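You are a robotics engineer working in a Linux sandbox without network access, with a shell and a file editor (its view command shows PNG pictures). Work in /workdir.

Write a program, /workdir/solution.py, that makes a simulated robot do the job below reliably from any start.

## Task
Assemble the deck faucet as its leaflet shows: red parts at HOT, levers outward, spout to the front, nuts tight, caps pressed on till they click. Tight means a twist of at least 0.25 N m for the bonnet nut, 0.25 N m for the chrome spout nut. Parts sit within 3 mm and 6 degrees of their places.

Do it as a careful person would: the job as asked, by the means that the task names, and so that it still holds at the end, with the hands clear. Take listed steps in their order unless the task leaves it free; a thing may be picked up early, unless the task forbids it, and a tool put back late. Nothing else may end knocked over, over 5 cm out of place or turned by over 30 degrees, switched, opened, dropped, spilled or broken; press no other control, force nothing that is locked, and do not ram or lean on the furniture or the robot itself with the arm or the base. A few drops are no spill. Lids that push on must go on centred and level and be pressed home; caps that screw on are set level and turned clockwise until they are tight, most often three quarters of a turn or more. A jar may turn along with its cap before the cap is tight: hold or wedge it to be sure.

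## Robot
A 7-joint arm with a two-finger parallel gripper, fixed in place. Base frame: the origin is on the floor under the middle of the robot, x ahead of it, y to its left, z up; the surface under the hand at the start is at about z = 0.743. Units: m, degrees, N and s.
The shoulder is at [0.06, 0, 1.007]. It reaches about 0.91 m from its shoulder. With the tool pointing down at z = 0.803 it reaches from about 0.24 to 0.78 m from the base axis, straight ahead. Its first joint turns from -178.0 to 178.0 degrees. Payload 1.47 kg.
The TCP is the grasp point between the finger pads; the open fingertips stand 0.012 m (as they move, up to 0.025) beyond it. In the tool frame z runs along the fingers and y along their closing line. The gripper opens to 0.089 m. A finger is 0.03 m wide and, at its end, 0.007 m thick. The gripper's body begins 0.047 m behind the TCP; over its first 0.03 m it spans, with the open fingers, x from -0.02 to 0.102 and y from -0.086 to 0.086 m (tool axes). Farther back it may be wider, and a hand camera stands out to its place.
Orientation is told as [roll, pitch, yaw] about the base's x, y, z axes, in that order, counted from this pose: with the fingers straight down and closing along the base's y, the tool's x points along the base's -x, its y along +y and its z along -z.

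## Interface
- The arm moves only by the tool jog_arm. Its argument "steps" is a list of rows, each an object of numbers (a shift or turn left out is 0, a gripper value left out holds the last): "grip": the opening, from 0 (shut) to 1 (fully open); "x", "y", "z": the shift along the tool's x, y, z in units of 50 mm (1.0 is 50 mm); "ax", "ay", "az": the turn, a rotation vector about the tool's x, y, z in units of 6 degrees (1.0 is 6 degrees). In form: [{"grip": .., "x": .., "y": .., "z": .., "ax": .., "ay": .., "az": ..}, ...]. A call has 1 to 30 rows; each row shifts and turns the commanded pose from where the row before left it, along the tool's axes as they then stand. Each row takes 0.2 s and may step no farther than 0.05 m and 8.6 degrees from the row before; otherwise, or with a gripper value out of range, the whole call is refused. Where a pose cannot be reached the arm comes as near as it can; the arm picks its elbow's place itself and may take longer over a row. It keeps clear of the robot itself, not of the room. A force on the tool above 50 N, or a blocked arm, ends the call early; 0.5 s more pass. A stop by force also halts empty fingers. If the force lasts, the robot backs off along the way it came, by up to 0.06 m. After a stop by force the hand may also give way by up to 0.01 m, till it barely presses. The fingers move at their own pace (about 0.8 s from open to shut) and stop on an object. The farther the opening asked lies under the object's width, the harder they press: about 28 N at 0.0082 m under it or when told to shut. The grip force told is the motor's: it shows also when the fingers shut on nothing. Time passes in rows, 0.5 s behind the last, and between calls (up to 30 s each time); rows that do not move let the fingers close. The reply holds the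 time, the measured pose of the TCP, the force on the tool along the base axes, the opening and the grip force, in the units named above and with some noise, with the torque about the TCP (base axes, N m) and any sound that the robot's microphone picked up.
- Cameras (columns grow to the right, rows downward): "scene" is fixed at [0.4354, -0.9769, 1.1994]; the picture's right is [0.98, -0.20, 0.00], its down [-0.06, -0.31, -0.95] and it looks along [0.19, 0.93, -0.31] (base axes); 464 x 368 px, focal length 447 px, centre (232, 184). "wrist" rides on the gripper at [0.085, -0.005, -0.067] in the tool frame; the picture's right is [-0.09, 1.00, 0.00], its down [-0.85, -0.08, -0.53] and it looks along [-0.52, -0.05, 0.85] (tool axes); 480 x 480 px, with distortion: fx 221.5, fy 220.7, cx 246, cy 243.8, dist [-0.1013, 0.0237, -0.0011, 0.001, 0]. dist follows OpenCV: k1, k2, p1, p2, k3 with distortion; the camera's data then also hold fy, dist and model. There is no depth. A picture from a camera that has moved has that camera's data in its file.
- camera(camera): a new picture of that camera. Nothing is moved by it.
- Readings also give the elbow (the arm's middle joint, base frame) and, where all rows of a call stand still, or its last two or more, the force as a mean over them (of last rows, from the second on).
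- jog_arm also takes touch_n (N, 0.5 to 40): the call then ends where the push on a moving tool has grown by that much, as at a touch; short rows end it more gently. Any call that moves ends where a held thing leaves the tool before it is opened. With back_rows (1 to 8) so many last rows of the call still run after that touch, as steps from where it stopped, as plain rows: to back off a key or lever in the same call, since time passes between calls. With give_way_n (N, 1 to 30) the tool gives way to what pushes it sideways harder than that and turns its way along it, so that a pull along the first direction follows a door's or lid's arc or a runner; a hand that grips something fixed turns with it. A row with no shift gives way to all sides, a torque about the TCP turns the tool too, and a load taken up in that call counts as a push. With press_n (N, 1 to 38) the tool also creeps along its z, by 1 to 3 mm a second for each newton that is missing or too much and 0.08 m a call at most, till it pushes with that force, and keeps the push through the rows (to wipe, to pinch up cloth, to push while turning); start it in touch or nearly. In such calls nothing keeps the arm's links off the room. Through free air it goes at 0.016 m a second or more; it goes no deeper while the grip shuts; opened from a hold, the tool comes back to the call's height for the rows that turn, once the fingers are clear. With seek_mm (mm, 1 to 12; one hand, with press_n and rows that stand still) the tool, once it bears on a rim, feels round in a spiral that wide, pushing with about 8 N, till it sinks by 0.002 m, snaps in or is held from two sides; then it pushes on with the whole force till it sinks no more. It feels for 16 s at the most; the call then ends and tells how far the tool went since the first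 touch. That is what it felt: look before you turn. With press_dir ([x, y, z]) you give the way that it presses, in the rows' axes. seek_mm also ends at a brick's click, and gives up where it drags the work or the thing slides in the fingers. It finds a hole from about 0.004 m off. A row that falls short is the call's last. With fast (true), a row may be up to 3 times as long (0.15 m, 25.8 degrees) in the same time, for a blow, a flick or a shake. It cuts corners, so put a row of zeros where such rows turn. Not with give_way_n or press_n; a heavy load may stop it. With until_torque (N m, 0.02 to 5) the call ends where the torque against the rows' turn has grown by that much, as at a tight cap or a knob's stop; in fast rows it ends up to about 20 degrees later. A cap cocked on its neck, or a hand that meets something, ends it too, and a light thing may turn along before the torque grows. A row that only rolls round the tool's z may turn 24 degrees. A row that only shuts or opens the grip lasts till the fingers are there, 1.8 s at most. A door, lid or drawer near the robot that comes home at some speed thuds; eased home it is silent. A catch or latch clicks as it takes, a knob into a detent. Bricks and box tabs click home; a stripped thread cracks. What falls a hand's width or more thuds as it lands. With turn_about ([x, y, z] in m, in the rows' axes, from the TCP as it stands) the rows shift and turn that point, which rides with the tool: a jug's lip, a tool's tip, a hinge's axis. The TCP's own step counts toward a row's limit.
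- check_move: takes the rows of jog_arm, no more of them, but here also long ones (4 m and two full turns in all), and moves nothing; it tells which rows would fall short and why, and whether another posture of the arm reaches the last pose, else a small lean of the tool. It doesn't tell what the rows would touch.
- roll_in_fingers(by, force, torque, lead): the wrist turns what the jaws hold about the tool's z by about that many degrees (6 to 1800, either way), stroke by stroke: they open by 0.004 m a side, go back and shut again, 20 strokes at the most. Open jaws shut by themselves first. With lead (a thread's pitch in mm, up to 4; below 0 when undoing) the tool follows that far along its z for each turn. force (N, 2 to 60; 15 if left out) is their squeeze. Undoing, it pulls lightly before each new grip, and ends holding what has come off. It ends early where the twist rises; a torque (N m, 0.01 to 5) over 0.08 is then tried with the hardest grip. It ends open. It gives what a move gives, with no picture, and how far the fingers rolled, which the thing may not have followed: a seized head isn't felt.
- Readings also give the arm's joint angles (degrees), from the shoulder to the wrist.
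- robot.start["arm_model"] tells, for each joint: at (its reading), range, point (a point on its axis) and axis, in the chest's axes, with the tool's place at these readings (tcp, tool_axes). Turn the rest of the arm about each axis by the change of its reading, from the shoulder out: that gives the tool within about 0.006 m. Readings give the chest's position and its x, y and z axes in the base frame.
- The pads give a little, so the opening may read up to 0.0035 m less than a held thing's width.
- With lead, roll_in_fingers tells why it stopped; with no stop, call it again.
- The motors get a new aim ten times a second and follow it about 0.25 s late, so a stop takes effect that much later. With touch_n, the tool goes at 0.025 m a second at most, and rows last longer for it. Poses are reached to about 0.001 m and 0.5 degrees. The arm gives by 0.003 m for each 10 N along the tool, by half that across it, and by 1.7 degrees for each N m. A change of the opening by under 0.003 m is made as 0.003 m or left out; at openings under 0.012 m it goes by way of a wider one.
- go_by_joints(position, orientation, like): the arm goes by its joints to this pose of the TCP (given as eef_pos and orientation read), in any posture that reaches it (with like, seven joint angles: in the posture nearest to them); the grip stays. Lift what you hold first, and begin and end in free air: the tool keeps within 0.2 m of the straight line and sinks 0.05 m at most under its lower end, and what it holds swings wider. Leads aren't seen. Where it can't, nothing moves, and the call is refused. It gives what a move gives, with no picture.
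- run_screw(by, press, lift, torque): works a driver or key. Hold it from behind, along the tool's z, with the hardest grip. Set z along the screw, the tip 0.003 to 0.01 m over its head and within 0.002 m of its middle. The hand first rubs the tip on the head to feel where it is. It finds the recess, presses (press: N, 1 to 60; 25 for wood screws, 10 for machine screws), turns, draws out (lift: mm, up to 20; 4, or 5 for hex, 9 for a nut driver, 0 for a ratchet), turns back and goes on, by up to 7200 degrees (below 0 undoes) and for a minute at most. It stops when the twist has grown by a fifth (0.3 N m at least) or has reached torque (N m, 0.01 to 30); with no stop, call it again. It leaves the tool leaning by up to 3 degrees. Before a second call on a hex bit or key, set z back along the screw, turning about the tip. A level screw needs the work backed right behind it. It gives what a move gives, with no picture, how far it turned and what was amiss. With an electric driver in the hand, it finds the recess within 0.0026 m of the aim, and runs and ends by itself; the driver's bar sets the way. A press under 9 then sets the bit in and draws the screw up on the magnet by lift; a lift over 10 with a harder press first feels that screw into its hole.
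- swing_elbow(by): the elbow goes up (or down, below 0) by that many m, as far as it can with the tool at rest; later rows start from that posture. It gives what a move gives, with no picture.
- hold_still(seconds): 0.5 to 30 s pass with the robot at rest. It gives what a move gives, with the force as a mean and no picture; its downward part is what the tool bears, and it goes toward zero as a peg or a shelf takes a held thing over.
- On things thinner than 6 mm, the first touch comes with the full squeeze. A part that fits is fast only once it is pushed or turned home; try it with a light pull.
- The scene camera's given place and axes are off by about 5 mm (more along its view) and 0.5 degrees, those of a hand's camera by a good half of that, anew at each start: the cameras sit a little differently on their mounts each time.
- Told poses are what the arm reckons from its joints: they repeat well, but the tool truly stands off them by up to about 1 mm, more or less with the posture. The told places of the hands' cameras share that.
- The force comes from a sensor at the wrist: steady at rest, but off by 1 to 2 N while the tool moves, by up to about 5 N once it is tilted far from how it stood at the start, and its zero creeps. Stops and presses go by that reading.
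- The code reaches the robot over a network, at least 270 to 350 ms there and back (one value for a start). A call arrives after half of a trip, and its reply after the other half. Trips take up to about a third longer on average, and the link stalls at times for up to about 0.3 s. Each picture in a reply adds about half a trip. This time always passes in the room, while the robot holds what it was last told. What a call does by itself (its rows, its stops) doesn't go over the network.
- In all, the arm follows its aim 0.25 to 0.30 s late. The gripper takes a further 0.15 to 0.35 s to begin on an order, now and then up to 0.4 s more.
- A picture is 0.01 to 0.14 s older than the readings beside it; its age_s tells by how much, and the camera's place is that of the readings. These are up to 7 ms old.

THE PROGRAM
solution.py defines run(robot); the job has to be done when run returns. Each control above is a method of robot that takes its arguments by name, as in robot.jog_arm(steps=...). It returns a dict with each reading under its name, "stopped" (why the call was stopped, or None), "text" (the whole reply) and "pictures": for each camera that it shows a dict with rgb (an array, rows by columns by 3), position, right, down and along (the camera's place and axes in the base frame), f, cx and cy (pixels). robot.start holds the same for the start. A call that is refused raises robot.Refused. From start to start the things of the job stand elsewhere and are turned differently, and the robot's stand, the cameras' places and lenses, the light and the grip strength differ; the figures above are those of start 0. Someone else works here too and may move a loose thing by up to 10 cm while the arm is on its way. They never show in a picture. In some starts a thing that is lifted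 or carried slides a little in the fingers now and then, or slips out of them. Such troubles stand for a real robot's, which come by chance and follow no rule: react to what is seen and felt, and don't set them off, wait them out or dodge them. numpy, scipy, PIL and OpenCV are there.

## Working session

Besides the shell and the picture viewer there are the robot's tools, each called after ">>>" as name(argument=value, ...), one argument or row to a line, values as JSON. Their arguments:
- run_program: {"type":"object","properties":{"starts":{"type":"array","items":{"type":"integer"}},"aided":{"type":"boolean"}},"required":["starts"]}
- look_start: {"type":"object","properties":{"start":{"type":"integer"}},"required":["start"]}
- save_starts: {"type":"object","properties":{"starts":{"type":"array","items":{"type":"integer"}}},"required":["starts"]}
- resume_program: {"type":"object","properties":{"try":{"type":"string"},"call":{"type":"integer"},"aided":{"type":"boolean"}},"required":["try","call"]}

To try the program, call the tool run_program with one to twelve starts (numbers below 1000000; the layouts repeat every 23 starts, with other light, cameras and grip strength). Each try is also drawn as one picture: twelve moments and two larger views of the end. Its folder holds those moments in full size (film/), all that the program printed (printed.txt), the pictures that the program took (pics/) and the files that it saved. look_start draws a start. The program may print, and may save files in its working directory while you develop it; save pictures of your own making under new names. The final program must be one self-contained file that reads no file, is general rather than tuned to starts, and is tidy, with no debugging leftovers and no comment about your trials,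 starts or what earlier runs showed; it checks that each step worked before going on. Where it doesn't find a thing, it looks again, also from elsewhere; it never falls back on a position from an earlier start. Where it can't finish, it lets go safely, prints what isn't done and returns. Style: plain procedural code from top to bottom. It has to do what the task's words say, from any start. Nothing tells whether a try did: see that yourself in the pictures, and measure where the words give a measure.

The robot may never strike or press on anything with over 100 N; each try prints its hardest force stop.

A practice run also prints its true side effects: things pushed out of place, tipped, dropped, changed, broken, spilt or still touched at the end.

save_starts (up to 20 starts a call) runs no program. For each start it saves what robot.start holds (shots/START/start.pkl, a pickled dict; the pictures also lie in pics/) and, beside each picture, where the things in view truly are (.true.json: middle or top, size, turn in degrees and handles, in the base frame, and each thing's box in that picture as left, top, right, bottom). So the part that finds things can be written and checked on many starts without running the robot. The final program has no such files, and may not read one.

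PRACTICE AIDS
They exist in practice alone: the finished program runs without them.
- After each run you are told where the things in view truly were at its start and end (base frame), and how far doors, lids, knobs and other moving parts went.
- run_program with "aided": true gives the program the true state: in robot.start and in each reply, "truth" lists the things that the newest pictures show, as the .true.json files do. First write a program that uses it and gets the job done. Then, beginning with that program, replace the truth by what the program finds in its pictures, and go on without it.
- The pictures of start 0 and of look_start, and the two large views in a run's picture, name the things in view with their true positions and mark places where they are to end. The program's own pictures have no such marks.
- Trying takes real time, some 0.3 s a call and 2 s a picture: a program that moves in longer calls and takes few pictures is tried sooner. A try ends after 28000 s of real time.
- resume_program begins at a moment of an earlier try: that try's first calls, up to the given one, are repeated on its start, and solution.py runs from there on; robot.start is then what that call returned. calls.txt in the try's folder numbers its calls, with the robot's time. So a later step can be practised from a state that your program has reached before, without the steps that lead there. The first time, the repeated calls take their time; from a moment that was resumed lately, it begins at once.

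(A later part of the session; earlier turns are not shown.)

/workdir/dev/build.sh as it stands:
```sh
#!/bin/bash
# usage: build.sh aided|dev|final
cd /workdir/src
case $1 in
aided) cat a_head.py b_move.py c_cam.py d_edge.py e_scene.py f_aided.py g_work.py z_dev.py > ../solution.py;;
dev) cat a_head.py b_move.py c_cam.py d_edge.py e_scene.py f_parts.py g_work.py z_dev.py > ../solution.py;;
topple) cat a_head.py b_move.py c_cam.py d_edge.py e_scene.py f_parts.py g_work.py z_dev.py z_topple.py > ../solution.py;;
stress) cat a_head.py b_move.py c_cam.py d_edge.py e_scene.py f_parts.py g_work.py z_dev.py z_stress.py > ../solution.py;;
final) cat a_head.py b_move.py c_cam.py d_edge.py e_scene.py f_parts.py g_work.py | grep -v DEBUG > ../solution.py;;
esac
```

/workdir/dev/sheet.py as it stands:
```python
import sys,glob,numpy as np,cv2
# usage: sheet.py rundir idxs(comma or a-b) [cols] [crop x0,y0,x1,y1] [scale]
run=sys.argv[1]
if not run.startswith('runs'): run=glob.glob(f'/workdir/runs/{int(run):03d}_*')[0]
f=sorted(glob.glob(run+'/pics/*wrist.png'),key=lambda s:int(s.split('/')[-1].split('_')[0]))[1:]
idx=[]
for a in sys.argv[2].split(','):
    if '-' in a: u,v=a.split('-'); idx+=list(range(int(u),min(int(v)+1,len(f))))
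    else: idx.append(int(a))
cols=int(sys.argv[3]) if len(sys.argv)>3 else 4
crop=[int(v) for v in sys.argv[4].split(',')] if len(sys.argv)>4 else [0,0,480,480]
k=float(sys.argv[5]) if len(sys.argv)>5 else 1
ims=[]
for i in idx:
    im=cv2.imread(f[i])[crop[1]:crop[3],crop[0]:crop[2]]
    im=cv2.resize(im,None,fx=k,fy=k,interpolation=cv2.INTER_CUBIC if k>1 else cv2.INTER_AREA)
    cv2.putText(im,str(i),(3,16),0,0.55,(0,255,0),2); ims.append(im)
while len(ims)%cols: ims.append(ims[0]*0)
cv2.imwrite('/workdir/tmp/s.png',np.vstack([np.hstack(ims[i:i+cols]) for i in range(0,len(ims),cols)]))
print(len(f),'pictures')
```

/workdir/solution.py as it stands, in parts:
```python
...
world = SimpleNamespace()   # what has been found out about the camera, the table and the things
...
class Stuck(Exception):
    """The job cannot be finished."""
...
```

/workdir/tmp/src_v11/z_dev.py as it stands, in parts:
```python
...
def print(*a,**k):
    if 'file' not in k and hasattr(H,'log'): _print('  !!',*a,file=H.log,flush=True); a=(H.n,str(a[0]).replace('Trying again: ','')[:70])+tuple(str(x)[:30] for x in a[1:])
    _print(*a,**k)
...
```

>>> run_program(
  starts=[523,524,525,526,527,528,534],
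)

```text
start 523: the program ran to its end; ended at 1246 s after 509 calls; force stops 0; side effects: none; picture: runs/078_start523/film.png
truly, at the start (base frame, m): rubber valve seat middle [0.57, 0.146, 0.742], turned -100.0 degrees; red valve cartridge middle [0.671, 0.288, 0.762], turned -47.0 degrees; chrome valve cover middle [0.719, 0.174, 0.751], turned -94.0 degrees; faucet lever middle [0.598, 0.374, 0.742], turned 32.0 degrees; white bearing ring middle [0.545, -0.225, 0.738], turned -71.0 degrees; rubber valve seat middle [0.448, -0.205, 0.742], turned -31.0 degrees; blue valve cartridge middle [0.718, -0.211, 0.762], turned -140.0 degrees; chrome valve cover middle [0.854, -0.268, 0.751], turned -90.0 degrees; faucet lever middle [0.658, -0.393, 0.742], turned -5.0 degrees; white bearing ring middle [0.588, -0.167, 0.738], turned -85.0 degrees; swing spout middle [0.552, -0.033, 0.771], turned 3.0 degrees; bonnet nut middle [0.659, 0.161, 0.742], turned -78.0 degrees; red index button middle [0.688, -0.318, 0.74], turned -70.0 degrees; bonnet nut middle [0.681, -0.249, 0.742], turned -91.0 degrees; blue index button middle [0.547, 0.326, 0.74], turned -127.0 degrees; chrome spout nut middle [0.73, 0.297, 0.74], turned -82.0 degrees
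truly, at the end (base frame, m): chrome valve cover middle [0.667, 0.079, 0.828], turned -114.0 degrees; faucet lever middle [0.666, 0.106, 0.855], turned 93.0 degrees; white bearing ring middle [0.673, -0.029, 0.824], turned -43.0 degrees; chrome valve cover middle [0.679, -0.136, 0.828], turned -71.0 degrees; faucet lever middle [0.679, -0.164, 0.855], turned -87.0 degrees; white bearing ring middle [0.673, -0.029, 0.868], turned -69.0 degrees; swing spout middle [0.603, -0.034, 0.853], turned -86.0 degrees; red index button middle [0.667, 0.078, 0.871], turned -53.0 degrees; blue index button middle [0.678, -0.136, 0.871], turned -157.0 degrees; chrome spout nut middle [0.672, -0.029, 0.879], turned 114.0 degrees; black dome cap middle [0.672, -0.029, 0.895], turned -81.0 degrees; faucet leaflet middle [0.891, 0.041, 0.872], turned -88.0 degrees

start 524: the program ran to its end; ended at 1268 s after 529 calls; force stops 0; side effects: none; picture: runs/078_start524/film.png
truly, at the start (base frame, m): rubber valve seat middle [0.537, 0.368, 0.748], turned -104.0 degrees; red valve cartridge middle [0.593, 0.451, 0.766], turned -45.0 degrees; chrome valve cover middle [0.693, 0.331, 0.756], turned -90.0 degrees; faucet lever middle [0.631, 0.549, 0.748], turned -30.0 degrees; white bearing ring middle [0.595, 0.169, 0.744], turned -69.0 degrees; rubber valve seat middle [0.596, -0.121, 0.748], turned -96.0 degrees; blue valve cartridge middle [0.72, -0.042, 0.766], turned -90.0 degrees; chrome valve cover middle [0.814, -0.144, 0.756], turned -40.0 degrees; faucet lever middle [0.6, -0.318, 0.748], turned 42.0 degrees; white bearing ring middle [0.675, -0.052, 0.744], turned -50.0 degrees; swing spout middle [0.541, 0.109, 0.774], turned 8.0 degrees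; bonnet nut middle [0.617, 0.363, 0.748], turned -77.0 degrees; red index button middle [0.546, -0.208, 0.747], turned -91.0 degrees; bonnet nut middle [0.676, -0.206, 0.748], turned -58.0 degrees; blue index button middle [0.603, 0.277, 0.747], turned -59.0 degrees; chrome spout nut middle [0.65, 0.468, 0.746], turned -70.0 degrees
truly, at the end (base frame, m): chrome valve cover middle [0.648, 0.217, 0.83], turned -107.0 degrees; faucet lever middle [0.645, 0.24, 0.853], turned 98.0 degrees; white bearing ring middle [0.661, 0.123, 0.826], turned -79.0 degrees; chrome valve cover middle [0.674, 0.03, 0.83], turned -22.0 degrees; faucet lever middle [0.676, 0.006, 0.853], turned -83.0 degrees; white bearing ring middle [0.661, 0.123, 0.865], turned -42.0 degrees; swing spout middle [0.6, 0.116, 0.851], turned -83.0 degrees; red index button middle [0.648, 0.216, 0.867], turned -64.0 degrees; blue index button middle [0.673, 0.03, 0.867], turned -81.0 degrees; chrome spout nut middle [0.66, 0.123, 0.874], turned -27.0 degrees; black dome cap middle [0.66, 0.123, 0.888], turned -33.0 degrees; faucet leaflet middle [0.895, 0.117, 0.863], turned -86.0 degrees

start 525: the program ran to its end; ended at 1182 s after 496 calls; force stops 0; side effects: none; picture: runs/078_start525/film.png
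truly, at the start (base frame, m): rubber valve seat middle [0.578, 0.119, 0.749], turned -106.0 degrees; red valve cartridge middle [0.724, 0.248, 0.769], turned -89.0 degrees; chrome valve cover middle [0.754, 0.139, 0.758], turned -92.0 degrees; faucet lever middle [0.66, 0.341, 0.749], turned -28.0 degrees; white bearing ring middle [0.477, 0.07, 0.745], turned -135.0 degrees; rubber valve seat middle [0.514, -0.297, 0.749], turned -101.0 degrees; blue valve cartridge middle [0.671, -0.252, 0.769], turned -127.0 degrees; chrome valve cover middle [0.834, -0.308, 0.758], turned -115.0 degrees; faucet lever middle [0.586, -0.426, 0.749], turned 27.0 degrees; white bearing ring middle [0.501, -0.23, 0.745], turned -95.0 degrees; swing spout middle [0.538, -0.063, 0.778], turned -5.0 degrees; bonnet nut middle [0.65, 0.123, 0.749], turned -85.0 degrees; red index button middle [0.434, -0.308, 0.747], turned -119.0 degrees; bonnet nut middle [0.623, -0.364, 0.749], turned -72.0 degrees; blue index button middle [0.462, 0.176, 0.747], turned -97.0 degrees; chrome spout nut middle [0.844, 0.186, 0.747], turned -111.0 degrees
truly, at the end (base frame, m): chrome valve cover middle [0.665, 0.04, 0.835], turned -107.0 degrees; faucet lever middle [0.666, 0.067, 0.862], turned 89.0 degrees; white bearing ring middle [0.665, -0.067, 0.875], turned -148.0 degrees; chrome valve cover middle [0.663, -0.173, 0.835], turned -94.0 degrees; faucet lever middle [0.663, -0.201, 0.862], turned -91.0 degrees; white bearing ring middle [0.664, -0.067, 0.831], turned -74.0 degrees; swing spout middle [0.595, -0.066, 0.859], turned -91.0 degrees; red index button middle [0.665, 0.04, 0.877], turned -78.0 degrees; blue index button middle [0.663, -0.173, 0.877], turned -120.0 degrees; chrome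 spout nut middle [0.664, -0.067, 0.885], turned -171.0 degrees; black dome cap middle [0.664, -0.067, 0.901], turned -102.0 degrees; faucet leaflet middle [0.9, -0.048, 0.864], turned -92.0 degrees

start 526: the program ran to its end; ended at 1165 s after 488 calls; force stops 0; side effects: none; picture: runs/078_start526/film.png
truly, at the start (base frame, m): rubber valve seat middle [0.592, 0.088, 0.758], turned -84.0 degrees; red valve cartridge middle [0.636, -0.32, 0.777], turned -78.0 degrees; chrome valve cover middle [0.723, 0.012, 0.766], turned -75.0 degrees; faucet lever middle [0.605, 0.244, 0.758], turned -21.0 degrees; white bearing ring middle [0.511, 0.04, 0.754], turned -57.0 degrees; rubber valve seat middle [0.538, -0.355, 0.758], turned -75.0 degrees; blue valve cartridge middle [0.652, 0.198, 0.777], turned -113.0 degrees; chrome valve cover middle [0.724, -0.419, 0.766], turned -145.0 degrees; faucet lever middle [0.628, -0.516, 0.758], turned -17.0 degrees; white bearing ring middle [0.449, -0.315, 0.754], turned -97.0 degrees; swing spout middle [0.52, -0.125, 0.786], turned -6.0 degrees; bonnet nut middle [0.646, 0.092, 0.757], turned -87.0 degrees; red index button middle [0.715, 0.134, 0.756], turned -60.0 degrees; bonnet nut middle [0.617, -0.408, 0.757], turned -117.0 degrees; blue index button middle [0.495, 0.101, 0.756], turned -99.0 degrees; chrome spout nut middle [0.535, -0.462, 0.756], turned -76.0 degrees
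truly, at the end (base frame, m): chrome valve cover middle [0.65, -0.035, 0.843], turned -116.0 degrees; faucet lever middle [0.652, -0.008, 0.869], turned 85.0 degrees; white bearing ring middle [0.639, -0.14, 0.839], turned -68.0 degrees; chrome valve cover middle [0.629, -0.243, 0.843], turned -119.0 degrees; faucet lever middle [0.627, -0.27, 0.869], turned -96.0 degrees; white bearing ring middle [0.64, -0.14, 0.882], turned -65.0 degrees; swing spout middle [0.572, -0.132, 0.867], turned -96.0 degrees; red index button middle [0.649, -0.035, 0.884], turned -76.0 degrees; blue index button middle [0.629, -0.243, 0.884], turned -119.0 degrees; chrome spout nut middle [0.639, -0.139, 0.892], turned -19.0 degrees; black dome cap middle [0.639, -0.139, 0.907], turned -54.0 degrees; faucet leaflet middle [0.867, -0.125, 0.887], turned -95.0 degrees
Trying again: the spout slipped out of the fingers.

start 527: the program ran to its end; ended at 1226 s after 514 calls; force stops 0; side effects: none; picture: runs/078_start527/film.png
truly, at the start (base frame, m): rubber valve seat middle [0.448, -0.016, 0.744], turned -83.0 degrees; red valve cartridge middle [0.691, -0.329, 0.763], turned -44.0 degrees; chrome valve cover middle [0.668, 0.033, 0.752], turned -96.0 degrees; faucet lever middle [0.818, 0.165, 0.744], turned -44.0 degrees; white bearing ring middle [0.51, -0.066, 0.74], turned -113.0 degrees; rubber valve seat middle [0.474, -0.281, 0.744], turned -88.0 degrees; blue valve cartridge middle [0.665, 0.126, 0.763], turned 179.0 degrees; chrome valve cover middle [0.554, -0.425, 0.752], turned -125.0 degrees; faucet lever middle [0.627, -0.578, 0.744], turned 11.0 degrees; white bearing ring middle [0.429, -0.272, 0.74], turned -103.0 degrees;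 swing spout middle [0.512, -0.177, 0.771], turned -18.0 degrees; bonnet nut middle [0.77, 0.055, 0.744], turned -132.0 degrees; red index button middle [0.405, -0.496, 0.743], turned -93.0 degrees; bonnet nut middle [0.541, -0.521, 0.744], turned -82.0 degrees; blue index button middle [0.604, 0.142, 0.743], turned -88.0 degrees; chrome spout nut middle [0.657, -0.027, 0.742], turned -84.0 degrees
truly, at the end (base frame, m): chrome valve cover middle [0.657, -0.111, 0.828], turned -112.0 degrees; faucet lever middle [0.662, -0.086, 0.853], turned 77.0 degrees; white bearing ring middle [0.634, -0.208, 0.824], turned -87.0 degrees; chrome valve cover middle [0.612, -0.306, 0.828], turned -95.0 degrees; faucet lever middle [0.607, -0.33, 0.853], turned -103.0 degrees; white bearing ring middle [0.635, -0.208, 0.865], turned -80.0 degrees; swing spout middle [0.571, -0.194, 0.851], turned -103.0 degrees; red index button middle [0.656, -0.111, 0.868], turned -48.0 degrees; blue index button middle [0.612, -0.305, 0.868], turned -114.0 degrees; chrome spout nut middle [0.634, -0.208, 0.875], turned 166.0 degrees; black dome cap middle [0.634, -0.208, 0.89], turned -85.0 degrees; faucet leaflet middle [0.867, -0.288, 0.876], turned -105.0 degrees

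start 528: the program ran to its end; ended at 1440 s after 590 calls; force stops 0; side effects: none; picture: runs/078_start528/film.png
truly, at the start (base frame, m): rubber valve seat middle [0.611, 0.1, 0.745], turned -77.0 degrees; red valve cartridge middle [0.635, -0.309, 0.763], turned -99.0 degrees; chrome valve cover middle [0.726, 0.067, 0.752], turned -81.0 degrees; faucet lever middle [0.599, 0.246, 0.745], turned -11.0 degrees; white bearing ring middle [0.601, -0.004, 0.741], turned -109.0 degrees; rubber valve seat middle [0.442, -0.292, 0.745], turned -64.0 degrees; blue valve cartridge middle [0.671, 0.086, 0.763], turned -106.0 degrees; chrome valve cover middle [0.709, -0.439, 0.752], turned -121.0 degrees; faucet lever middle [0.73, -0.535, 0.745], turned 35.0 degrees; white bearing ring middle [0.446, -0.2, 0.741], turned -88.0 degrees; swing spout middle [0.531, -0.133, 0.772], turned -6.0 degrees; bonnet nut middle [0.737, -0.006, 0.744], turned -111.0 degrees; red index button middle [0.553, -0.443, 0.743], turned -68.0 degrees; bonnet nut middle [0.59, -0.501, 0.744], turned -100.0 degrees; blue index button middle [0.672, 0.145, 0.743], turned -96.0 degrees; chrome spout nut middle [0.756, 0.135, 0.743], turned -57.0 degrees
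truly, at the end (base frame, m): chrome valve cover middle [0.66, -0.046, 0.828], turned -96.0 degrees; faucet lever middle [0.663, -0.021, 0.853], turned 83.0 degrees; white bearing ring middle [0.65, -0.146, 0.866], turned -118.0 degrees; chrome valve cover middle [0.641, -0.246, 0.828], turned -112.0 degrees; faucet lever middle [0.638, -0.272, 0.853], turned -95.0 degrees; white bearing ring middle [0.65, -0.147, 0.824], turned -70.0 degrees; swing spout middle [0.585, -0.14, 0.851], turned -96.0 degrees; red index button middle [0.66, -0.047, 0.868], turned -33.0 degrees; blue index button middle [0.64, -0.246, 0.868], turned -147.0 degrees; chrome spout nut middle [0.65, -0.146, 0.875], turned 150.0 degrees; black dome cap middle [0.65, -0.146, 0.89], turned -79.0 degrees; faucet leaflet middle [0.875, -0.131, 0.859], turned -91.0 degrees
Trying again: the cover slipped out of the fingers.
Trying again: the lever slipped out of the fingers.
Trying again: the lever is not where it was.

start 534: the program ran to its end; ended at 1669 s after 665 calls; force stops 1, the hardest at 50 N; side effects: none; picture: runs/078_start534/film.png
truly, at the start (base frame, m): rubber valve seat middle [0.501, 0.026, 0.748], turned -92.0 degrees; red valve cartridge middle [0.625, -0.367, 0.767], turned -74.0 degrees; chrome valve cover middle [0.734, 0.037, 0.756], turned -97.0 degrees; faucet lever middle [0.782, 0.216, 0.748], turned -10.0 degrees; white bearing ring middle [0.58, -0.031, 0.744], turned -92.0 degrees; rubber valve seat middle [0.572, -0.3, 0.748], turned -119.0 degrees; blue valve cartridge middle [0.65, 0.118, 0.767], turned -126.0 degrees; chrome valve cover middle [0.672, -0.46, 0.756], turned -141.0 degrees; faucet lever middle [0.619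, -0.626, 0.748], turned 17.0 degrees; white bearing ring middle [0.467, -0.254, 0.744], turned -76.0 degrees; swing spout middle [0.521, -0.162, 0.775], turned -16.0 degrees; bonnet nut middle [0.678, 0.018, 0.747], turned -114.0 degrees; red index button middle [0.481, -0.406, 0.746], turned -74.0 degrees; bonnet nut middle [0.586, -0.421, 0.747], turned -83.0 degrees; blue index button middle [0.47, 0.081, 0.746], turned -138.0 degrees; chrome spout nut middle [0.755, 0.162, 0.746], turned -83.0 degrees
truly, at the end (base frame, m): chrome valve cover middle [0.663, -0.081, 0.832], turned -107.0 degrees; faucet lever middle [0.666, -0.055, 0.858], turned 82.0 degrees; white bearing ring middle [0.648, -0.182, 0.828], turned 126.0 degrees; chrome valve cover middle [0.635, -0.283, 0.832], turned -111.0 degrees; faucet lever middle [0.632, -0.309, 0.858], turned -98.0 degrees; white bearing ring middle [0.649, -0.182, 0.87], turned -120.0 degrees; swing spout middle [0.583, -0.173, 0.855], turned -98.0 degrees; red index button middle [0.662, -0.081, 0.873], turned -41.0 degrees; blue index button middle [0.635, -0.283, 0.873], turned -157.0 degrees; chrome spout nut middle [0.649, -0.182, 0.88], turned -161.0 degrees; black dome cap middle [0.649, -0.182, 0.895], turned -99.0 degrees; faucet leaflet middle [0.871, -0.208, 0.875], turned -101.0 degrees
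Trying again: the fingers did not close on the seat.
Trying again: the fingers did not close on the seat.
Trying again: the hand cannot get at the seat.
Trying again: the fingers did not close on the seat.
Trying again: the bonnet nut slipped out of the fingers.
Trying again: the fingers did not close on the ring.
```

```bash
cd /workdir; awk 'NF>4' runs/078_start534/calls.txt | head; sed -n 150,420p runs/078_start534/calls.txt | awk '{printf "%s:%d%s ", $1,$2,($4=="camera"?"C":($4=="go_by_joints"?"G":""))} END {print ""}'; ls runs/078_start534/pics | grep wrist.png | sort -n | tail -n +2| cut -d_ -f1 | awk '{printf "%d=%s ",NR-1,$1}'; echo; grep camera runs/078_start534/calls.txt | awk '{printf "%d=c%s ",NR-1,$1}'
```

```text
150:404C 151:407 152:408C 153:412 154:412C 155:420 156:420C 157:430 158:432 159:432C 160:436 161:437C 162:438 163:441 164:443 165:444 166:448 167:451 168:453 169:454 170:460 171:461C 172:465 173:465C 174:466 175:469 176:471 177:473 178:476 179:480 180:482 181:483 182:488 183:488C 184:500 185:500C 186:502 187:504 188:506 189:507 190:513 191:516 192:518 193:519 194:526 195:526C 196:531 197:531C 198:533 199:535 200:537 201:538 202:541 203:544 204:546 205:547 206:552 207:553C 208:557 209:557C 210:559 211:562 212:564 213:566 214:570 215:574 216:576 217:577 218:580 219:581C 220:587 221:587C 222:589 223:591 224:593 225:594 226:598 227:602 228:604 229:605 230:610 231:612G 232:613 233:619 234:620C 235:624 236:625C 237:626 238:628 239:630 240:632 241:635 242:638 243:640G 244:642 245:646 246:646C 247:650 248:651C 249:652 250:654 251:656 252:658 253:661 254:663 255:666 256:667 257:669 258:672 259:672C 260:678 261:679C 262:683 263:684C 264:685 265:688 266:690 267:691 268:696 269:700 270:702 271:703 272:707 273:709 274:714 275:719 276:721 277:722 278:724 279:726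 280:728 281:729C 282:733 283:734C 284:735 285:737 286:739 287:740 288:744 289:746 290:748 291:750 292:752 293:754 294:755C 295:759 296:759C 297:763 298:763C 299:765 300:768 301:770 302:771 303:778 304:779 305:781 306:783 307:785 308:802 309:804 310:805 311:808 312:810 313:816 314:819 315:821 316:822 317:824 318:826 319:829 320:830 321:832 322:834 323:837 324:837C 325:841 326:841C 327:843 328:846 329:847 330:849 331:855 332:856 333:858 334:860 335:862 336:863 337:866 338:868 339:874 340:877 341:879 342:881 343:882 344:885 345:887 346:889 347:891 348:892 349:896 350:897C 351:901 352:901C 353:903 354:905 355:907 356:909 357:913 358:914 359:920 360:923 361:925 362:929 363:930 364:933 365:938 366:941 367:945 368:946 369:949 370:954 371:957 372:961 373:962 374:964 375:970 376:972 377:976 378:977 379:979 380:981 381:984 382:986 383:987 384:991 385:992C 386:996 387:996C 388:998 389:1000 390:1002 391:1004 392:1006 393:1007 394:1011 395:1012C 396:1015 397:1015C 398:1019 399:1019C 400:1023 401:1023C 402:1026 403:1027C 404:1030 405:1030C 406:1034 407:1034C 408:1038 409:1038C 410:1046 411:1046C 412:1051 413:1051C 414:1056 415:1057C 416:1059 417:1061 418:1063 419:1064 420:1068 
0=005 1=008 2=010 3=013 4=015 5=018 6=020 7=023 8=026 9=029 10=031 11=034 12=036 13=039 14=042 15=044 16=047 17=051 18=054 19=056 20=059 21=061 22=064 23=067 24=070 25=072 26=075 27=077 28=080 29=082 30=085 31=087 32=090 33=092 34=095 35=098 36=106 37=109 38=117 39=130 40=132 41=135 42=137 43=139 44=141 45=143 46=146 47=148 48=150 49=156 50=162 51=167 52=173 53=175 54=177 55=179 56=182 57=184 58=186 59=188 60=190 61=194 62=196 63=207 64=209 65=220 66=222 67=233 68=235 69=246 70=248 71=259 72=261 73=275 74=277 75=288 76=290 77=302 78=304 79=306 80=325 81=328 82=339 83=341 84=343 85=371 86=373 87=398 88=400 89=435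 90=437 91=446 92=448 93=450 94=452 95=454 96=456 97=458 98=460 99=462 100=464 101=466 102=501 103=503 104=515 105=517 106=530 107=532 108=545 109=548 110=559 111=561 112=583 113=585 114=603 115=605 116=618 117=620 118=622 119=635 120=637 121=645 122=647 123=658 124=660 125=704 126=706 
0=c4 1=c6 2=c8 3=c10 4=c12 5=c14 6=c16 7=c18 8=c20 9=c22 10=c24 11=c26 12=c28 13=c30 14=c32 15=c34 16=c36 17=c39 18=c41 19=c43 20=c45 21=c47 22=c49 23=c51 24=c53 25=c55 26=c57 27=c59 28=c61 29=c63 30=c65 31=c67 32=c69 33=c71 34=c73 35=c75 36=c82 37=c84 38=c91 39=c102 40=c104 41=c106 42=c108 43=c110 44=c112 45=c114 46=c116 47=c118 48=c120 49=c125 50=c130 51=c135 52=c140 53=c142 54=c144 55=c146 56=c148 57=c150 58=c152 59=c154 60=c156 61=c159 62=c161 63=c171 64=c173 65=c183 66=c185 67=c195 68=c197 69=c207 70=c209 71=c219 72=c221 73=c234 74=c236 75=c246 76=c248 77=c259 78=c261 79=c263 80=c281 81=c283 82=c294 83=c296 84=c298 85=c324 86=c326 87=c350 88=c352 89=c385 90=c387 91=c395 92=c397 93=c399 94=c401 95=c403 96=c405 97=c407 98=c409 99=c411 100=c413 101=c415 102=c448 103=c450 104=c462 105=c464 106=c476 107=c478 108=c491 109=c493 110=c504 111=c506 112=c527 113=c529 114=c547 115=c549 116=c561 117=c563 118=c565 119=c578 120=c580 121=c587 122=c589 123=c600 124=c602 125=c645 126=c647 
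```

View /workdir/runs/078_start534/film.png

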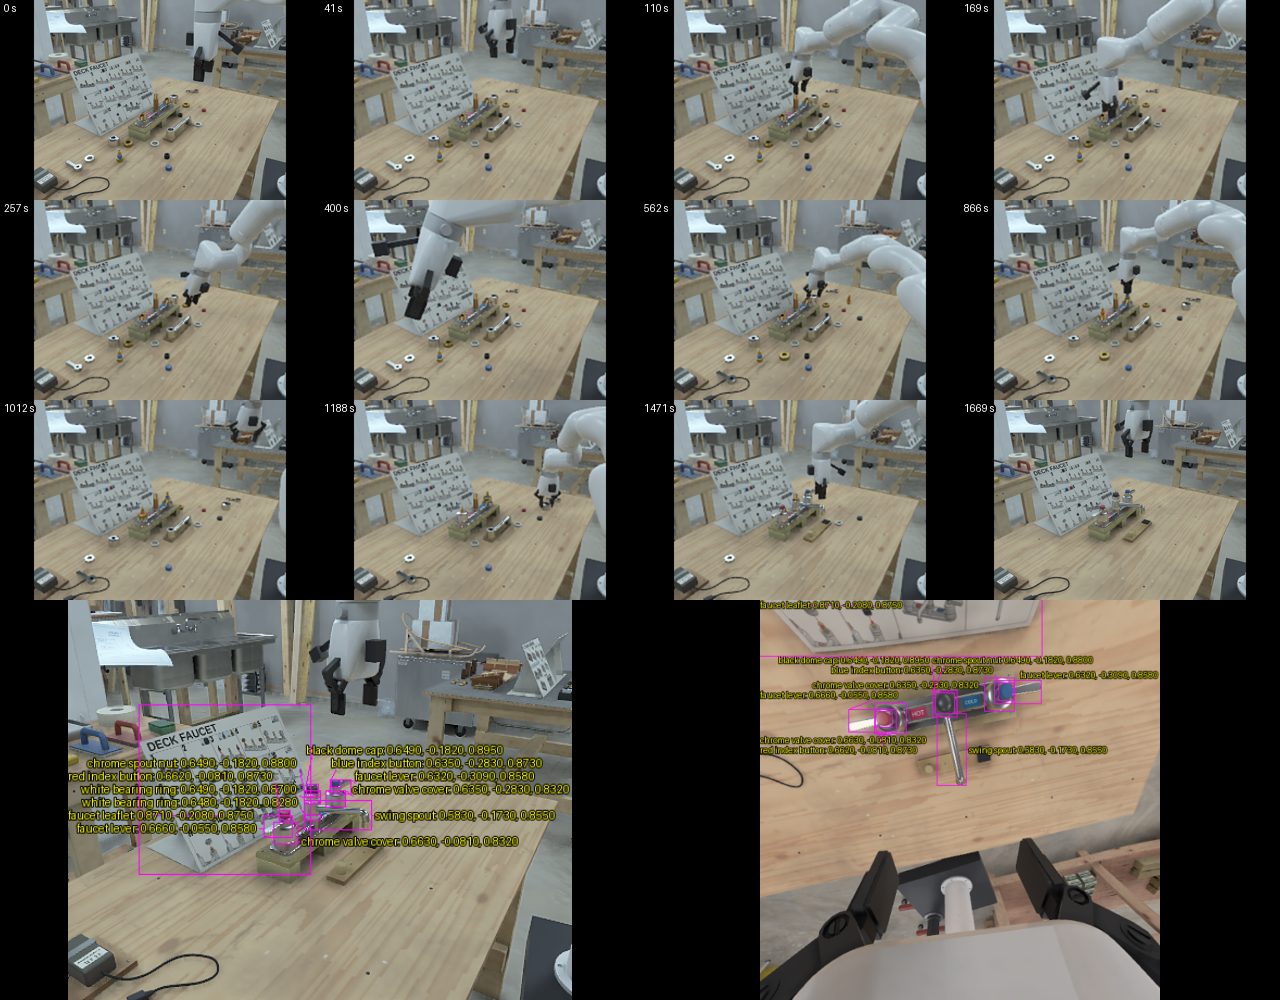

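```bash
cd /workdir && cmp solution.py tmp/final_4.py && echo same; sed -n 70,150p runs/078_start534/calls.txt | awk '{printf "%s:%.1f%s ", $1,$2,($4=="camera"?"C":($4=="go_by_joints"?"G":""))} END {print ""}'; python3 dev/sheet.py runs/078_start534 34-39,119-122 4 0,0,480,480 0.8
```

```text
same
70:189.3 71:189.8C 72:198.1 73:198.5C 74:209.7 75:210.1C 76:211.8 77:213.8 78:215.9 79:217.6 80:222.6 81:227.5 82:228.0C 83:240.4 84:240.8C 85:242.3 86:244.2 87:245.7 88:247.6 89:252.6 90:257.4 91:257.8C 92:269.8 93:272.7 94:276.4 95:281.2 96:284.1 97:286.0 98:289.9 99:291.4 100:293.5 101:298.0 102:298.4C 103:301.7 104:302.2C 105:305.5 106:305.9C 107:309.2 108:309.6C 109:312.8 110:313.2C 111:316.3 112:316.7C 113:320.5 114:320.9C 115:324.6 116:324.9C 117:330.4 118:330.7C 119:335.2 120:335.6C 121:340.6 122:342.6G 123:343.9 124:348.0 125:348.4C 126:353.3 127:355.4G 128:356.8 129:360.8 130:361.2C 131:365.9 132:368.0G 133:369.3 134:373.2 135:373.6C 136:378.1 137:380.2G 138:381.5 139:385.5 140:385.9C 141:389.2 142:389.6C 143:392.9 144:393.3C 145:396.6 146:397.0C 147:400.3 148:400.6C 149:403.8 150:404.1C 
127 pictures
```

View /workdir/tmp/s.png

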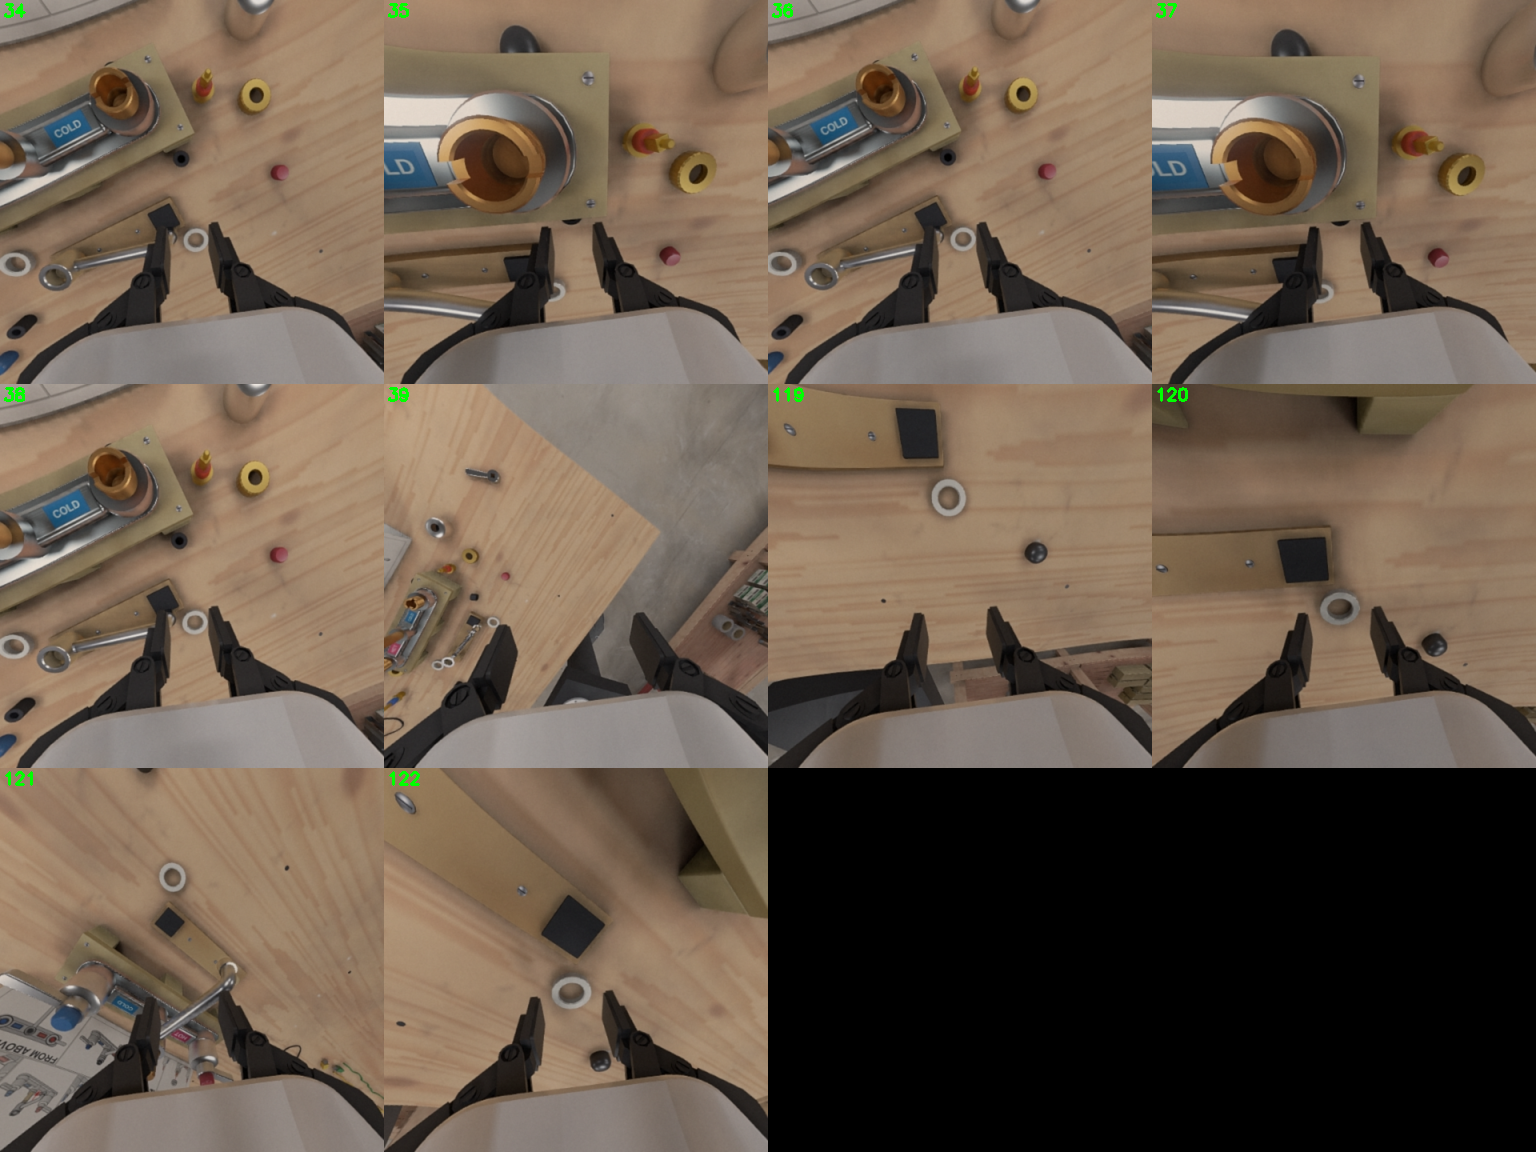

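```bash
cd /workdir && dev/build.sh dev && cat >> solution.py <<'E'

def fit(*step):
    raise Stuck('end of test')
E
grep -n "^def plan_grasp" -B32 -A28 solution.py; grep -n "^def confirm" -A22 solution.py;  grep -n "^def clearances" -B42 -A16 solution.py
```

```text
1040-
1041-def opening_for(part):
1042-    return min(sized(part.width) + (0.02 if part.width < 18 else 0.012), FULL_OPENING)
1043-
1044-
1045-def grasp_pose(part, yaw, lean, aside):
1046-    """Upright, the pads stand aside from the part's middle as told; leaning, their lower corners take it."""
1047-    point = placed(part.grip, part.placing) - 0.005 * part.toppled * UP
1048-    corner = np.array([-0.015 * np.sign(lean), 0, fingertip(sized(part.width))])
1049-    aside -= np.sign(lean) * np.interp(abs(lean), (0, 20, 45), (0.015, 0.005, 0))
1050-    return make_pose(point + aside * heading(yaw) - tool_axes([0, 0, 0, yaw, lean]) @ corner, yaw, lean)
1051-
1052-
1053-def grasp_yaws(part, lean, aside):
1054-    """The yaws at which the jaws fit the part, each with what it costs. Jaws that stand askew turn it square."""
1055-    own = part.placing[3]
1056-    skews = (0, -12, 12, -24, 24) if lean or aside else (0,)
1057-    if part.toppled and (part.placing[5] != 180 or part.bars):
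1058-        return [(own + turn + 90 * part.crosswise + skew, abs(skew) / 8) for turn in (-90, 90) for skew in skews
1059-                if skew == 0 or part.kind != "lever" or part.crosswise]
1060-    if part.kind == "cartridge":
1061-        return [(own + turn + skew, abs(skew) / 8) for turn in (0, 90, 180, 270) for skew in skews]
1062-    if part.kind == "spout":
1063-        return [(own + turn, 0) for turn in (0, 180)
1064-                if abs(wrap(world.faucet[3] + 180 + turn - azimuth(world.faucet))) < 150]
1065-    if part.kind == "lever":
1066-        # Fingers that lean far only reach the hub's middle, so an arm that points away is not in their way.
1067-        return [(own + turn + skew, abs(skew) / 20) for turn in (0, 180) for skew in range(-60, 61, 10)
1068-                if abs(skew) <= 20 or lean > 40 and (turn == 0 or abs(skew) <= 30)]
1069-    return [(world.faucet[3] + turn, 0) for turn in range(0, 360, 5)]
1070-
1071-
1072:def plan_grasp(part, styles, solids, least_room):
1073-    """The cheapest grasp that is in reach and clear all the way down, as yaw, lean and aside; or None."""
1074-    best, found = np.inf, None
1075-    for lean, aside in styles:
1076-        for yaw, cost in grasp_yaws(part, lean, aside):
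1077-            pose = grasp_pose(part, yaw, lean, aside)
1078-            spare = min(spare_reach(pose), spare_reach(raised(pose, 0.04)))
1079-            twist = abs(pose[3] - azimuth(pose))
1080-            cost += twist / 90 + abs(lean) / 15 + abs(aside) / 0.008 + max(0, 0.018 - spare) / 0.004
1081-            cost += 2 * sum(apart(pose, old) < 0.02 and abs(wrap(yaw - old[3], 180)) < 40 for old in world.bad_grasps)
1082-            if twist > 160 or spare < (0.005 if lean else 0.01) or cost > best:
1083-                continue
1084-            way_down = [within_reach(raised(pose, z), 0.004) for z in (0, 0.015, 0.03, 0.06, 0.09, 0.12, 0.16)]
1085-            room = clearances(way_down, opening_for(part), solids).min()
1086-            cost += max(0, 0.012 - room) / 0.003 + max(0, 0.004 - room) / 0.0005
1087-            if room > least_room and cost < best:
1088-                best, found = cost, (yaw, lean, aside)
1089-    return found
1090-
1091-
1092-def choose_grasp(part):
1093-    """A plain grasp, else an odd one, else one across the other sides of a toppled part that is not pointed."""
1094-    solids = solids_but(part)
1095-    grasp = plan_grasp(part, PLAIN_GRASP, solids, 0.004) or plan_grasp(part, PLAIN_GRASP + ODD_GRASPS, solids, -0.002)
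1096-    if grasp is None and part.toppled and part.kind != "cartridge":
1097-        part.crosswise, part.grip = True, (0, 0, part.height / 2)
1098-        part.width = 2 * part.radius if part.placing[5] == 180 else part.height
1099-        grasp = plan_grasp(part, PLAIN_GRASP + ODD_GRASPS, solids, 0.002)
1100-    return grasp
1028:def confirm(part):
1029-    """With the hand over the part, see that it is still there and how high it lies."""
1030-    view = without(look(), world.fixed)
1031-    if sample(view.free, project(view, extremes(part, part.placing))).mean() < 0.4:
1032-        return
1033-    if fit_part(part, [view], (0.001, 0.001, 0.002, 2, 0, 0, 0), (4, 3, 2, 1))[1] < 0.18:
1034-        raise Failed(f"the {part.name} is no longer where it was")
1035-    part.placing = fit_part(part, [part.view, view], (0.002, 0.002, 0.003 * (part.kind == "spout"), 3, 0, 0, 0),
1036-                            (3, 2, 1.5, 1))[0]
1037-
1038-
1039-# ---------------------------------------------------------------- taking and setting down
1040-
1041-def opening_for(part):
1042-    return min(sized(part.width) + (0.02 if part.width < 18 else 0.012), FULL_OPENING)
1043-
1044-
1045-def grasp_pose(part, yaw, lean, aside):
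1046-    """Upright, the pads stand aside from the part's middle as told; leaning, their lower corners take it."""
1047-    point = placed(part.grip, part.placing) - 0.005 * part.toppled * UP
1048-    corner = np.array([-0.015 * np.sign(lean), 0, fingertip(sized(part.width))])
1049-    aside -= np.sign(lean) * np.interp(abs(lean), (0, 20, 45), (0.015, 0.005, 0))
1050-    return make_pose(point + aside * heading(yaw) - tool_axes([0, 0, 0, yaw, lean]) @ corner, yaw, lean)
220-    along = tool_axes(pose)[:, 2]
221-    behind = pose[:3] - 0.247 * along
222-    across = behind - arm.shoulder - (behind - arm.shoulder) @ along * along
223-    return behind - 0.076 * across / np.linalg.norm(across)
224-
225-
226-def spare_reach(pose):
227-    return 0.6488 - np.linalg.norm(wrist_of(pose) - arm.shoulder)
228-
229-
230-def hand_balls(opening):
231-    """Balls that fill the hand: x, y, z in the tool's axes, and radius."""
232-    finger = [(x, 3.5, z, 4) for x in (-11.5, -4, 4, 11.5) for z in (-3.5, -14, -26)]
233-    finger += [(0, 7, -16, 8), (0, 7, -27, 8), (-7, 10, -40, 8), (7, 10, -40, 8)]
234-    finger += [(0, 7, -52, 15), (0, 21, -52, 10), (0, 31, -61, 10), (0, 40, -70, 10)]
235-    body = [(0, y, -66, 23) for y in (-31, -10, 10, 31)] + [(0, y, -95, 30) for y in (-24, 0, 24)]
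236-    body += [(0, y, z, 38) for y in (-16, 16) for z in (-128, -160)] + [(0, 0, z, 46) for z in (-200, -235, -270)]
237-    body += [(-44, -7, -95, 18), (-44, 7, -95, 18), (92, -5, -78, 21), (70, -5, -95, 9), (52, -5, -108, 9)]
238-    finger = np.array(finger) * MM + [0, opening / 2, fingertip(opening), 0]
239-    return np.concatenate([finger, finger * [1, -1, 1, 1], np.array(body) * MM])
240-
241-
242-def link_balls(pose):
243-    """Balls that fill the cranked forearm, with the elbow up."""
244-    wrist = wrist_of(pose)
245-    length = np.linalg.norm(wrist - arm.shoulder)
246-    ahead = (wrist - arm.shoulder) / length
247-    side = heading(azimuth(wrist) + 90)
248-    along = min((length ** 2 + 0.2977 ** 2 - 0.3512 ** 2) / (2 * length), 0.2977)
249-    elbow = arm.shoulder + along * ahead + np.sqrt(0.2977 ** 2 - along ** 2) * np.cross(ahead, side)
250-    crank = (elbow + wrist) / 2 + 0.1 * np.cross(wrist - elbow, side)
251-    centres = np.vstack([np.linspace(elbow, crank, 5), np.linspace(crank, wrist, 5),
252-                         wrist + 0.045 * side, wrist - 0.045 * side])
253-    return np.c_[centres, np.full(len(centres), 0.049)]
254-
255-
256-def load_balls(pose):
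257-    points = [(x, 0, z0 + rounding / 2, sized(rounding)) for x0, x1, _, _, rounding, z0, _ in blocks_of(arm.held)
258-              for x in range(x0, x1 + 1, 20)]
259-    return np.c_[placed(np.array(points)[:, :3], held_placing(pose)), np.array(points)[:, 3]]
260-
261-
262:def clearances(poses, opening, solids, loaded=False):
263-    hand, balls = hand_balls(opening), []
264-    for pose in poses:
265-        groups = [np.c_[pose[:3] + hand[:, :3] @ tool_axes(pose).T, hand[:, 3]], link_balls(pose)]
266-        balls.append(np.vstack(groups + ([load_balls(pose)] if loaded else [])))
267-    balls = np.array(balls)
268-    return (distances(balls[..., :3], solids) - balls[..., 3]).min(1)
269-
270-
271-def held_placing(pose):
272-    return np.r_[pose[:3] + arm.hold[:3] @ frame(*pose[3:]), pose[3] + arm.hold[3], arm.hold[4:]]
273-
274-
275-def holding_pose(foot, yaw, lean=0.0):
276-    """The pose with this yaw that brings the held part's foot to a place."""
277-    return make_pose(foot[:3] - arm.hold[:3] @ frame(yaw, lean), yaw, lean)
278-
```

>>> resume_program(
  try="078_start534",
  call=0,
  aided=true,
)

```text
refused: call: 1 to 665 in that try
```

```bash
cd /workdir && cp tmp/final_4.py solution.py; ls runs | tail -2
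```

```text
078_start528
078_start534
```

```bash
cd /workdir && cat > dev/reader.py <<'E'
def run(robot):
    r = robot.start
    print(r["eef_pos"], r["orientation"], r["contact_force"], r["opening"], r["stopped"])
    print([l for l in r["text"].split("\n") if "stop" in l])
    robot.camera(camera="scene")
    r = robot.camera(camera="wrist")
    for t in r.get("truth") or []:
        if "seat" in t["name"] or "ring" in t["name"]:
            print(t["name"], t["centre"], t["tilt"])
E
cp dev/reader.py solution.py
```

```text
(no output)
```

>>> resume_program(
  try="078_start534",
  call=78,
  aided=true,
)

```text
start 534: the program ran to its end; ended at 217 s after 2 calls; force stops 0; side effects: faucet seat1 is still touched; picture: runs/079_start534/film.png
truly, at the start (base frame, m): rubber valve seat middle [0.501, 0.026, 0.748], turned -92.0 degrees; red valve cartridge middle [0.625, -0.367, 0.767], turned -74.0 degrees; chrome valve cover middle [0.734, 0.037, 0.756], turned -97.0 degrees; faucet lever middle [0.782, 0.216, 0.748], turned -10.0 degrees; white bearing ring middle [0.58, -0.031, 0.744], turned -92.0 degrees; rubber valve seat middle [0.572, -0.3, 0.748], turned -119.0 degrees; blue valve cartridge middle [0.65, 0.118, 0.767], turned -126.0 degrees; chrome valve cover middle [0.672, -0.46, 0.756], turned -141.0 degrees; faucet lever middle [0.619, -0.626, 0.748], turned 17.0 degrees; white bearing ring middle [0.467, -0.254, 0.744], turned -76.0 degrees; swing spout middle [0.521, -0.162, 0.775], turned -16.0 degrees; bonnet nut middle [0.678, 0.018, 0.747], turned -114.0 degrees; red index button middle [0.481, -0.406, 0.746], turned -74.0 degrees; bonnet nut middle [0.586, -0.421, 0.747], turned -83.0 degrees; blue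 index button middle [0.47, 0.081, 0.746], turned -138.0 degrees; chrome spout nut middle [0.755, 0.162, 0.746], turned -83.0 degrees
truly, at the end (base frame, m): rubber valve seat middle [0.501, 0.026, 0.748], turned -92.0 degrees; red valve cartridge middle [0.625, -0.367, 0.767], turned -74.0 degrees; chrome valve cover middle [0.734, 0.037, 0.756], turned -97.0 degrees; faucet lever middle [0.782, 0.216, 0.748], turned -10.0 degrees; white bearing ring middle [0.58, -0.031, 0.744], turned -92.0 degrees; rubber valve seat middle [0.572, -0.3, 0.748], turned -119.0 degrees; blue valve cartridge middle [0.65, 0.118, 0.767], turned -126.0 degrees; chrome valve cover middle [0.672, -0.46, 0.756], turned -141.0 degrees; white bearing ring middle [0.467, -0.254, 0.744], turned -76.0 degrees; swing spout middle [0.521, -0.162, 0.775], turned -16.0 degrees; bonnet nut middle [0.678, 0.018, 0.747], turned -114.0 degrees; red index button middle [0.481, -0.406, 0.746], turned -74.0 degrees; bonnet nut middle [0.586, -0.421, 0.747], turned -83.0 degrees; blue index button middle [0.47, 0.081, 0.746], turned -138.0 degrees; chrome spout nut middle [0.755, 0.162, 0.746], turned -83.0 degrees; black dome cap middle [0.695, -0.29, 0.748], turned -116.0 degrees
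[0.5595, -0.2969, 0.7795] [0.1, 4.9, 172.4] [-0.1, -1.0, 2.4] 0.0 None
[]
rubber valve seat [0.501, 0.026, 0.748] 0
white bearing ring [0.58, -0.031, 0.744] 0
rubber valve seat [0.572, -0.3, 0.748] 0
white bearing ring [0.467, -0.254, 0.744] 0
```

>>> resume_program(
  try="078_start534",
  call=87,
  aided=true,
)

```text
start 534: the program ran to its end; ended at 247 s after 2 calls; force stops 1, the hardest at 50 N; side effects: faucet seat1 is still touched; picture: runs/080_start534/film.png
truly, at the start (base frame, m): rubber valve seat middle [0.501, 0.026, 0.748], turned -92.0 degrees; red valve cartridge middle [0.625, -0.367, 0.767], turned -74.0 degrees; chrome valve cover middle [0.734, 0.037, 0.756], turned -97.0 degrees; faucet lever middle [0.782, 0.216, 0.748], turned -10.0 degrees; white bearing ring middle [0.58, -0.031, 0.744], turned -92.0 degrees; rubber valve seat middle [0.572, -0.3, 0.748], turned -119.0 degrees; blue valve cartridge middle [0.65, 0.118, 0.767], turned -126.0 degrees; chrome valve cover middle [0.672, -0.46, 0.756], turned -141.0 degrees; faucet lever middle [0.619, -0.626, 0.748], turned 17.0 degrees; white bearing ring middle [0.467, -0.254, 0.744], turned -76.0 degrees; swing spout middle [0.521, -0.162, 0.775], turned -16.0 degrees; bonnet nut middle [0.678, 0.018, 0.747], turned -114.0 degrees; red index button middle [0.481, -0.406, 0.746], turned -74.0 degrees; bonnet nut middle [0.586, -0.421, 0.747], turned -83.0 degrees; blue index button middle [0.47, 0.081, 0.746], turned -138.0 degrees; chrome spout nut middle [0.755, 0.162, 0.746], turned -83.0 degrees
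truly, at the end (base frame, m): rubber valve seat middle [0.501, 0.026, 0.748], turned -92.0 degrees; red valve cartridge middle [0.625, -0.367, 0.767], turned -74.0 degrees; chrome valve cover middle [0.734, 0.037, 0.756], turned -97.0 degrees; faucet lever middle [0.782, 0.216, 0.748], turned -10.0 degrees; white bearing ring middle [0.58, -0.031, 0.744], turned -92.0 degrees; rubber valve seat middle [0.572, -0.299, 0.748], turned -116.0 degrees; blue valve cartridge middle [0.65, 0.118, 0.767], turned -126.0 degrees; chrome valve cover middle [0.672, -0.46, 0.756], turned -141.0 degrees; white bearing ring middle [0.467, -0.254, 0.744], turned -76.0 degrees; swing spout middle [0.521, -0.162, 0.775], turned -16.0 degrees; bonnet nut middle [0.678, 0.018, 0.747], turned -114.0 degrees; red index button middle [0.481, -0.406, 0.746], turned -74.0 degrees; bonnet nut middle [0.586, -0.421, 0.747], turned -83.0 degrees; blue index button middle [0.47, 0.081, 0.746], turned -138.0 degrees; chrome spout nut middle [0.755, 0.162, 0.746], turned -83.0 degrees; black dome cap middle [0.695, -0.29, 0.748], turned -116.0 degrees
[0.5599, -0.2972, 0.7796] [-0.1, 5.2, 172.3] [-0.4, -0.4, 2.6] 0.0 stopped in row 1: the force on the tool passed its limit at 50 N (the readings are from after the stop); the commanded pose is now the measured one
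['stops so far: 1, the hardest at 50 N', 'stopped in row 1: the force on the tool passed its limit at 50 N (the readings are from after the stop); the commanded pose is now the measured one']
rubber valve seat [0.501, 0.026, 0.748] 0
white bearing ring [0.58, -0.031, 0.744] 0
rubber valve seat [0.572, -0.299, 0.748] 1
white bearing ring [0.467, -0.254, 0.744] 0
```

```bash
cd /workdir && cp tmp/final_4.py solution.py; grep -n "^def fingertip" -A5 solution.py; grep -n "^def from_under_deck" -A10 solution.py
```

```text
160:def fingertip(opening):
161-    """How far the fingertips stand beyond the TCP."""
162-    return np.sqrt(0.055 ** 2 - (opening / 2 - 0.009) ** 2) - 0.0299
163-
164-
165-def grid(centre, half, step):
867:def from_under_deck(part):
868-    """The shift that takes a part out from under the rim of the deck."""
869-    axes = frame(world.faucet[3])[:2]
870-    place = axes @ (placed(part.grip, part.placing) - world.faucet[:3])
871-    gaps = np.abs(place) - np.array([DECK[1], DECK[3]]) * MM
872-    return axes[gaps.argmax()] * np.sign(place[gaps.argmax()]) * max(sized(part.radius) + 0.008 - gaps.max(), 0)
873-
874-
875-def look_down_on(part):
876-    """A view from above, from as low as there is room, with the hand turned as it would take the part."""
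877-    grasp = plan_grasp(part, PLAIN_GRASP, solids_but(part), 0.004)
```

```bash
cd /workdir && dev/build.sh dev && cat >> solution.py <<'E'

def set_aside():
    print('table', world.table, world.faucet)
    raise Stuck('end of test')
def withdraw():
    pass
E
```

```text
(no output)
```

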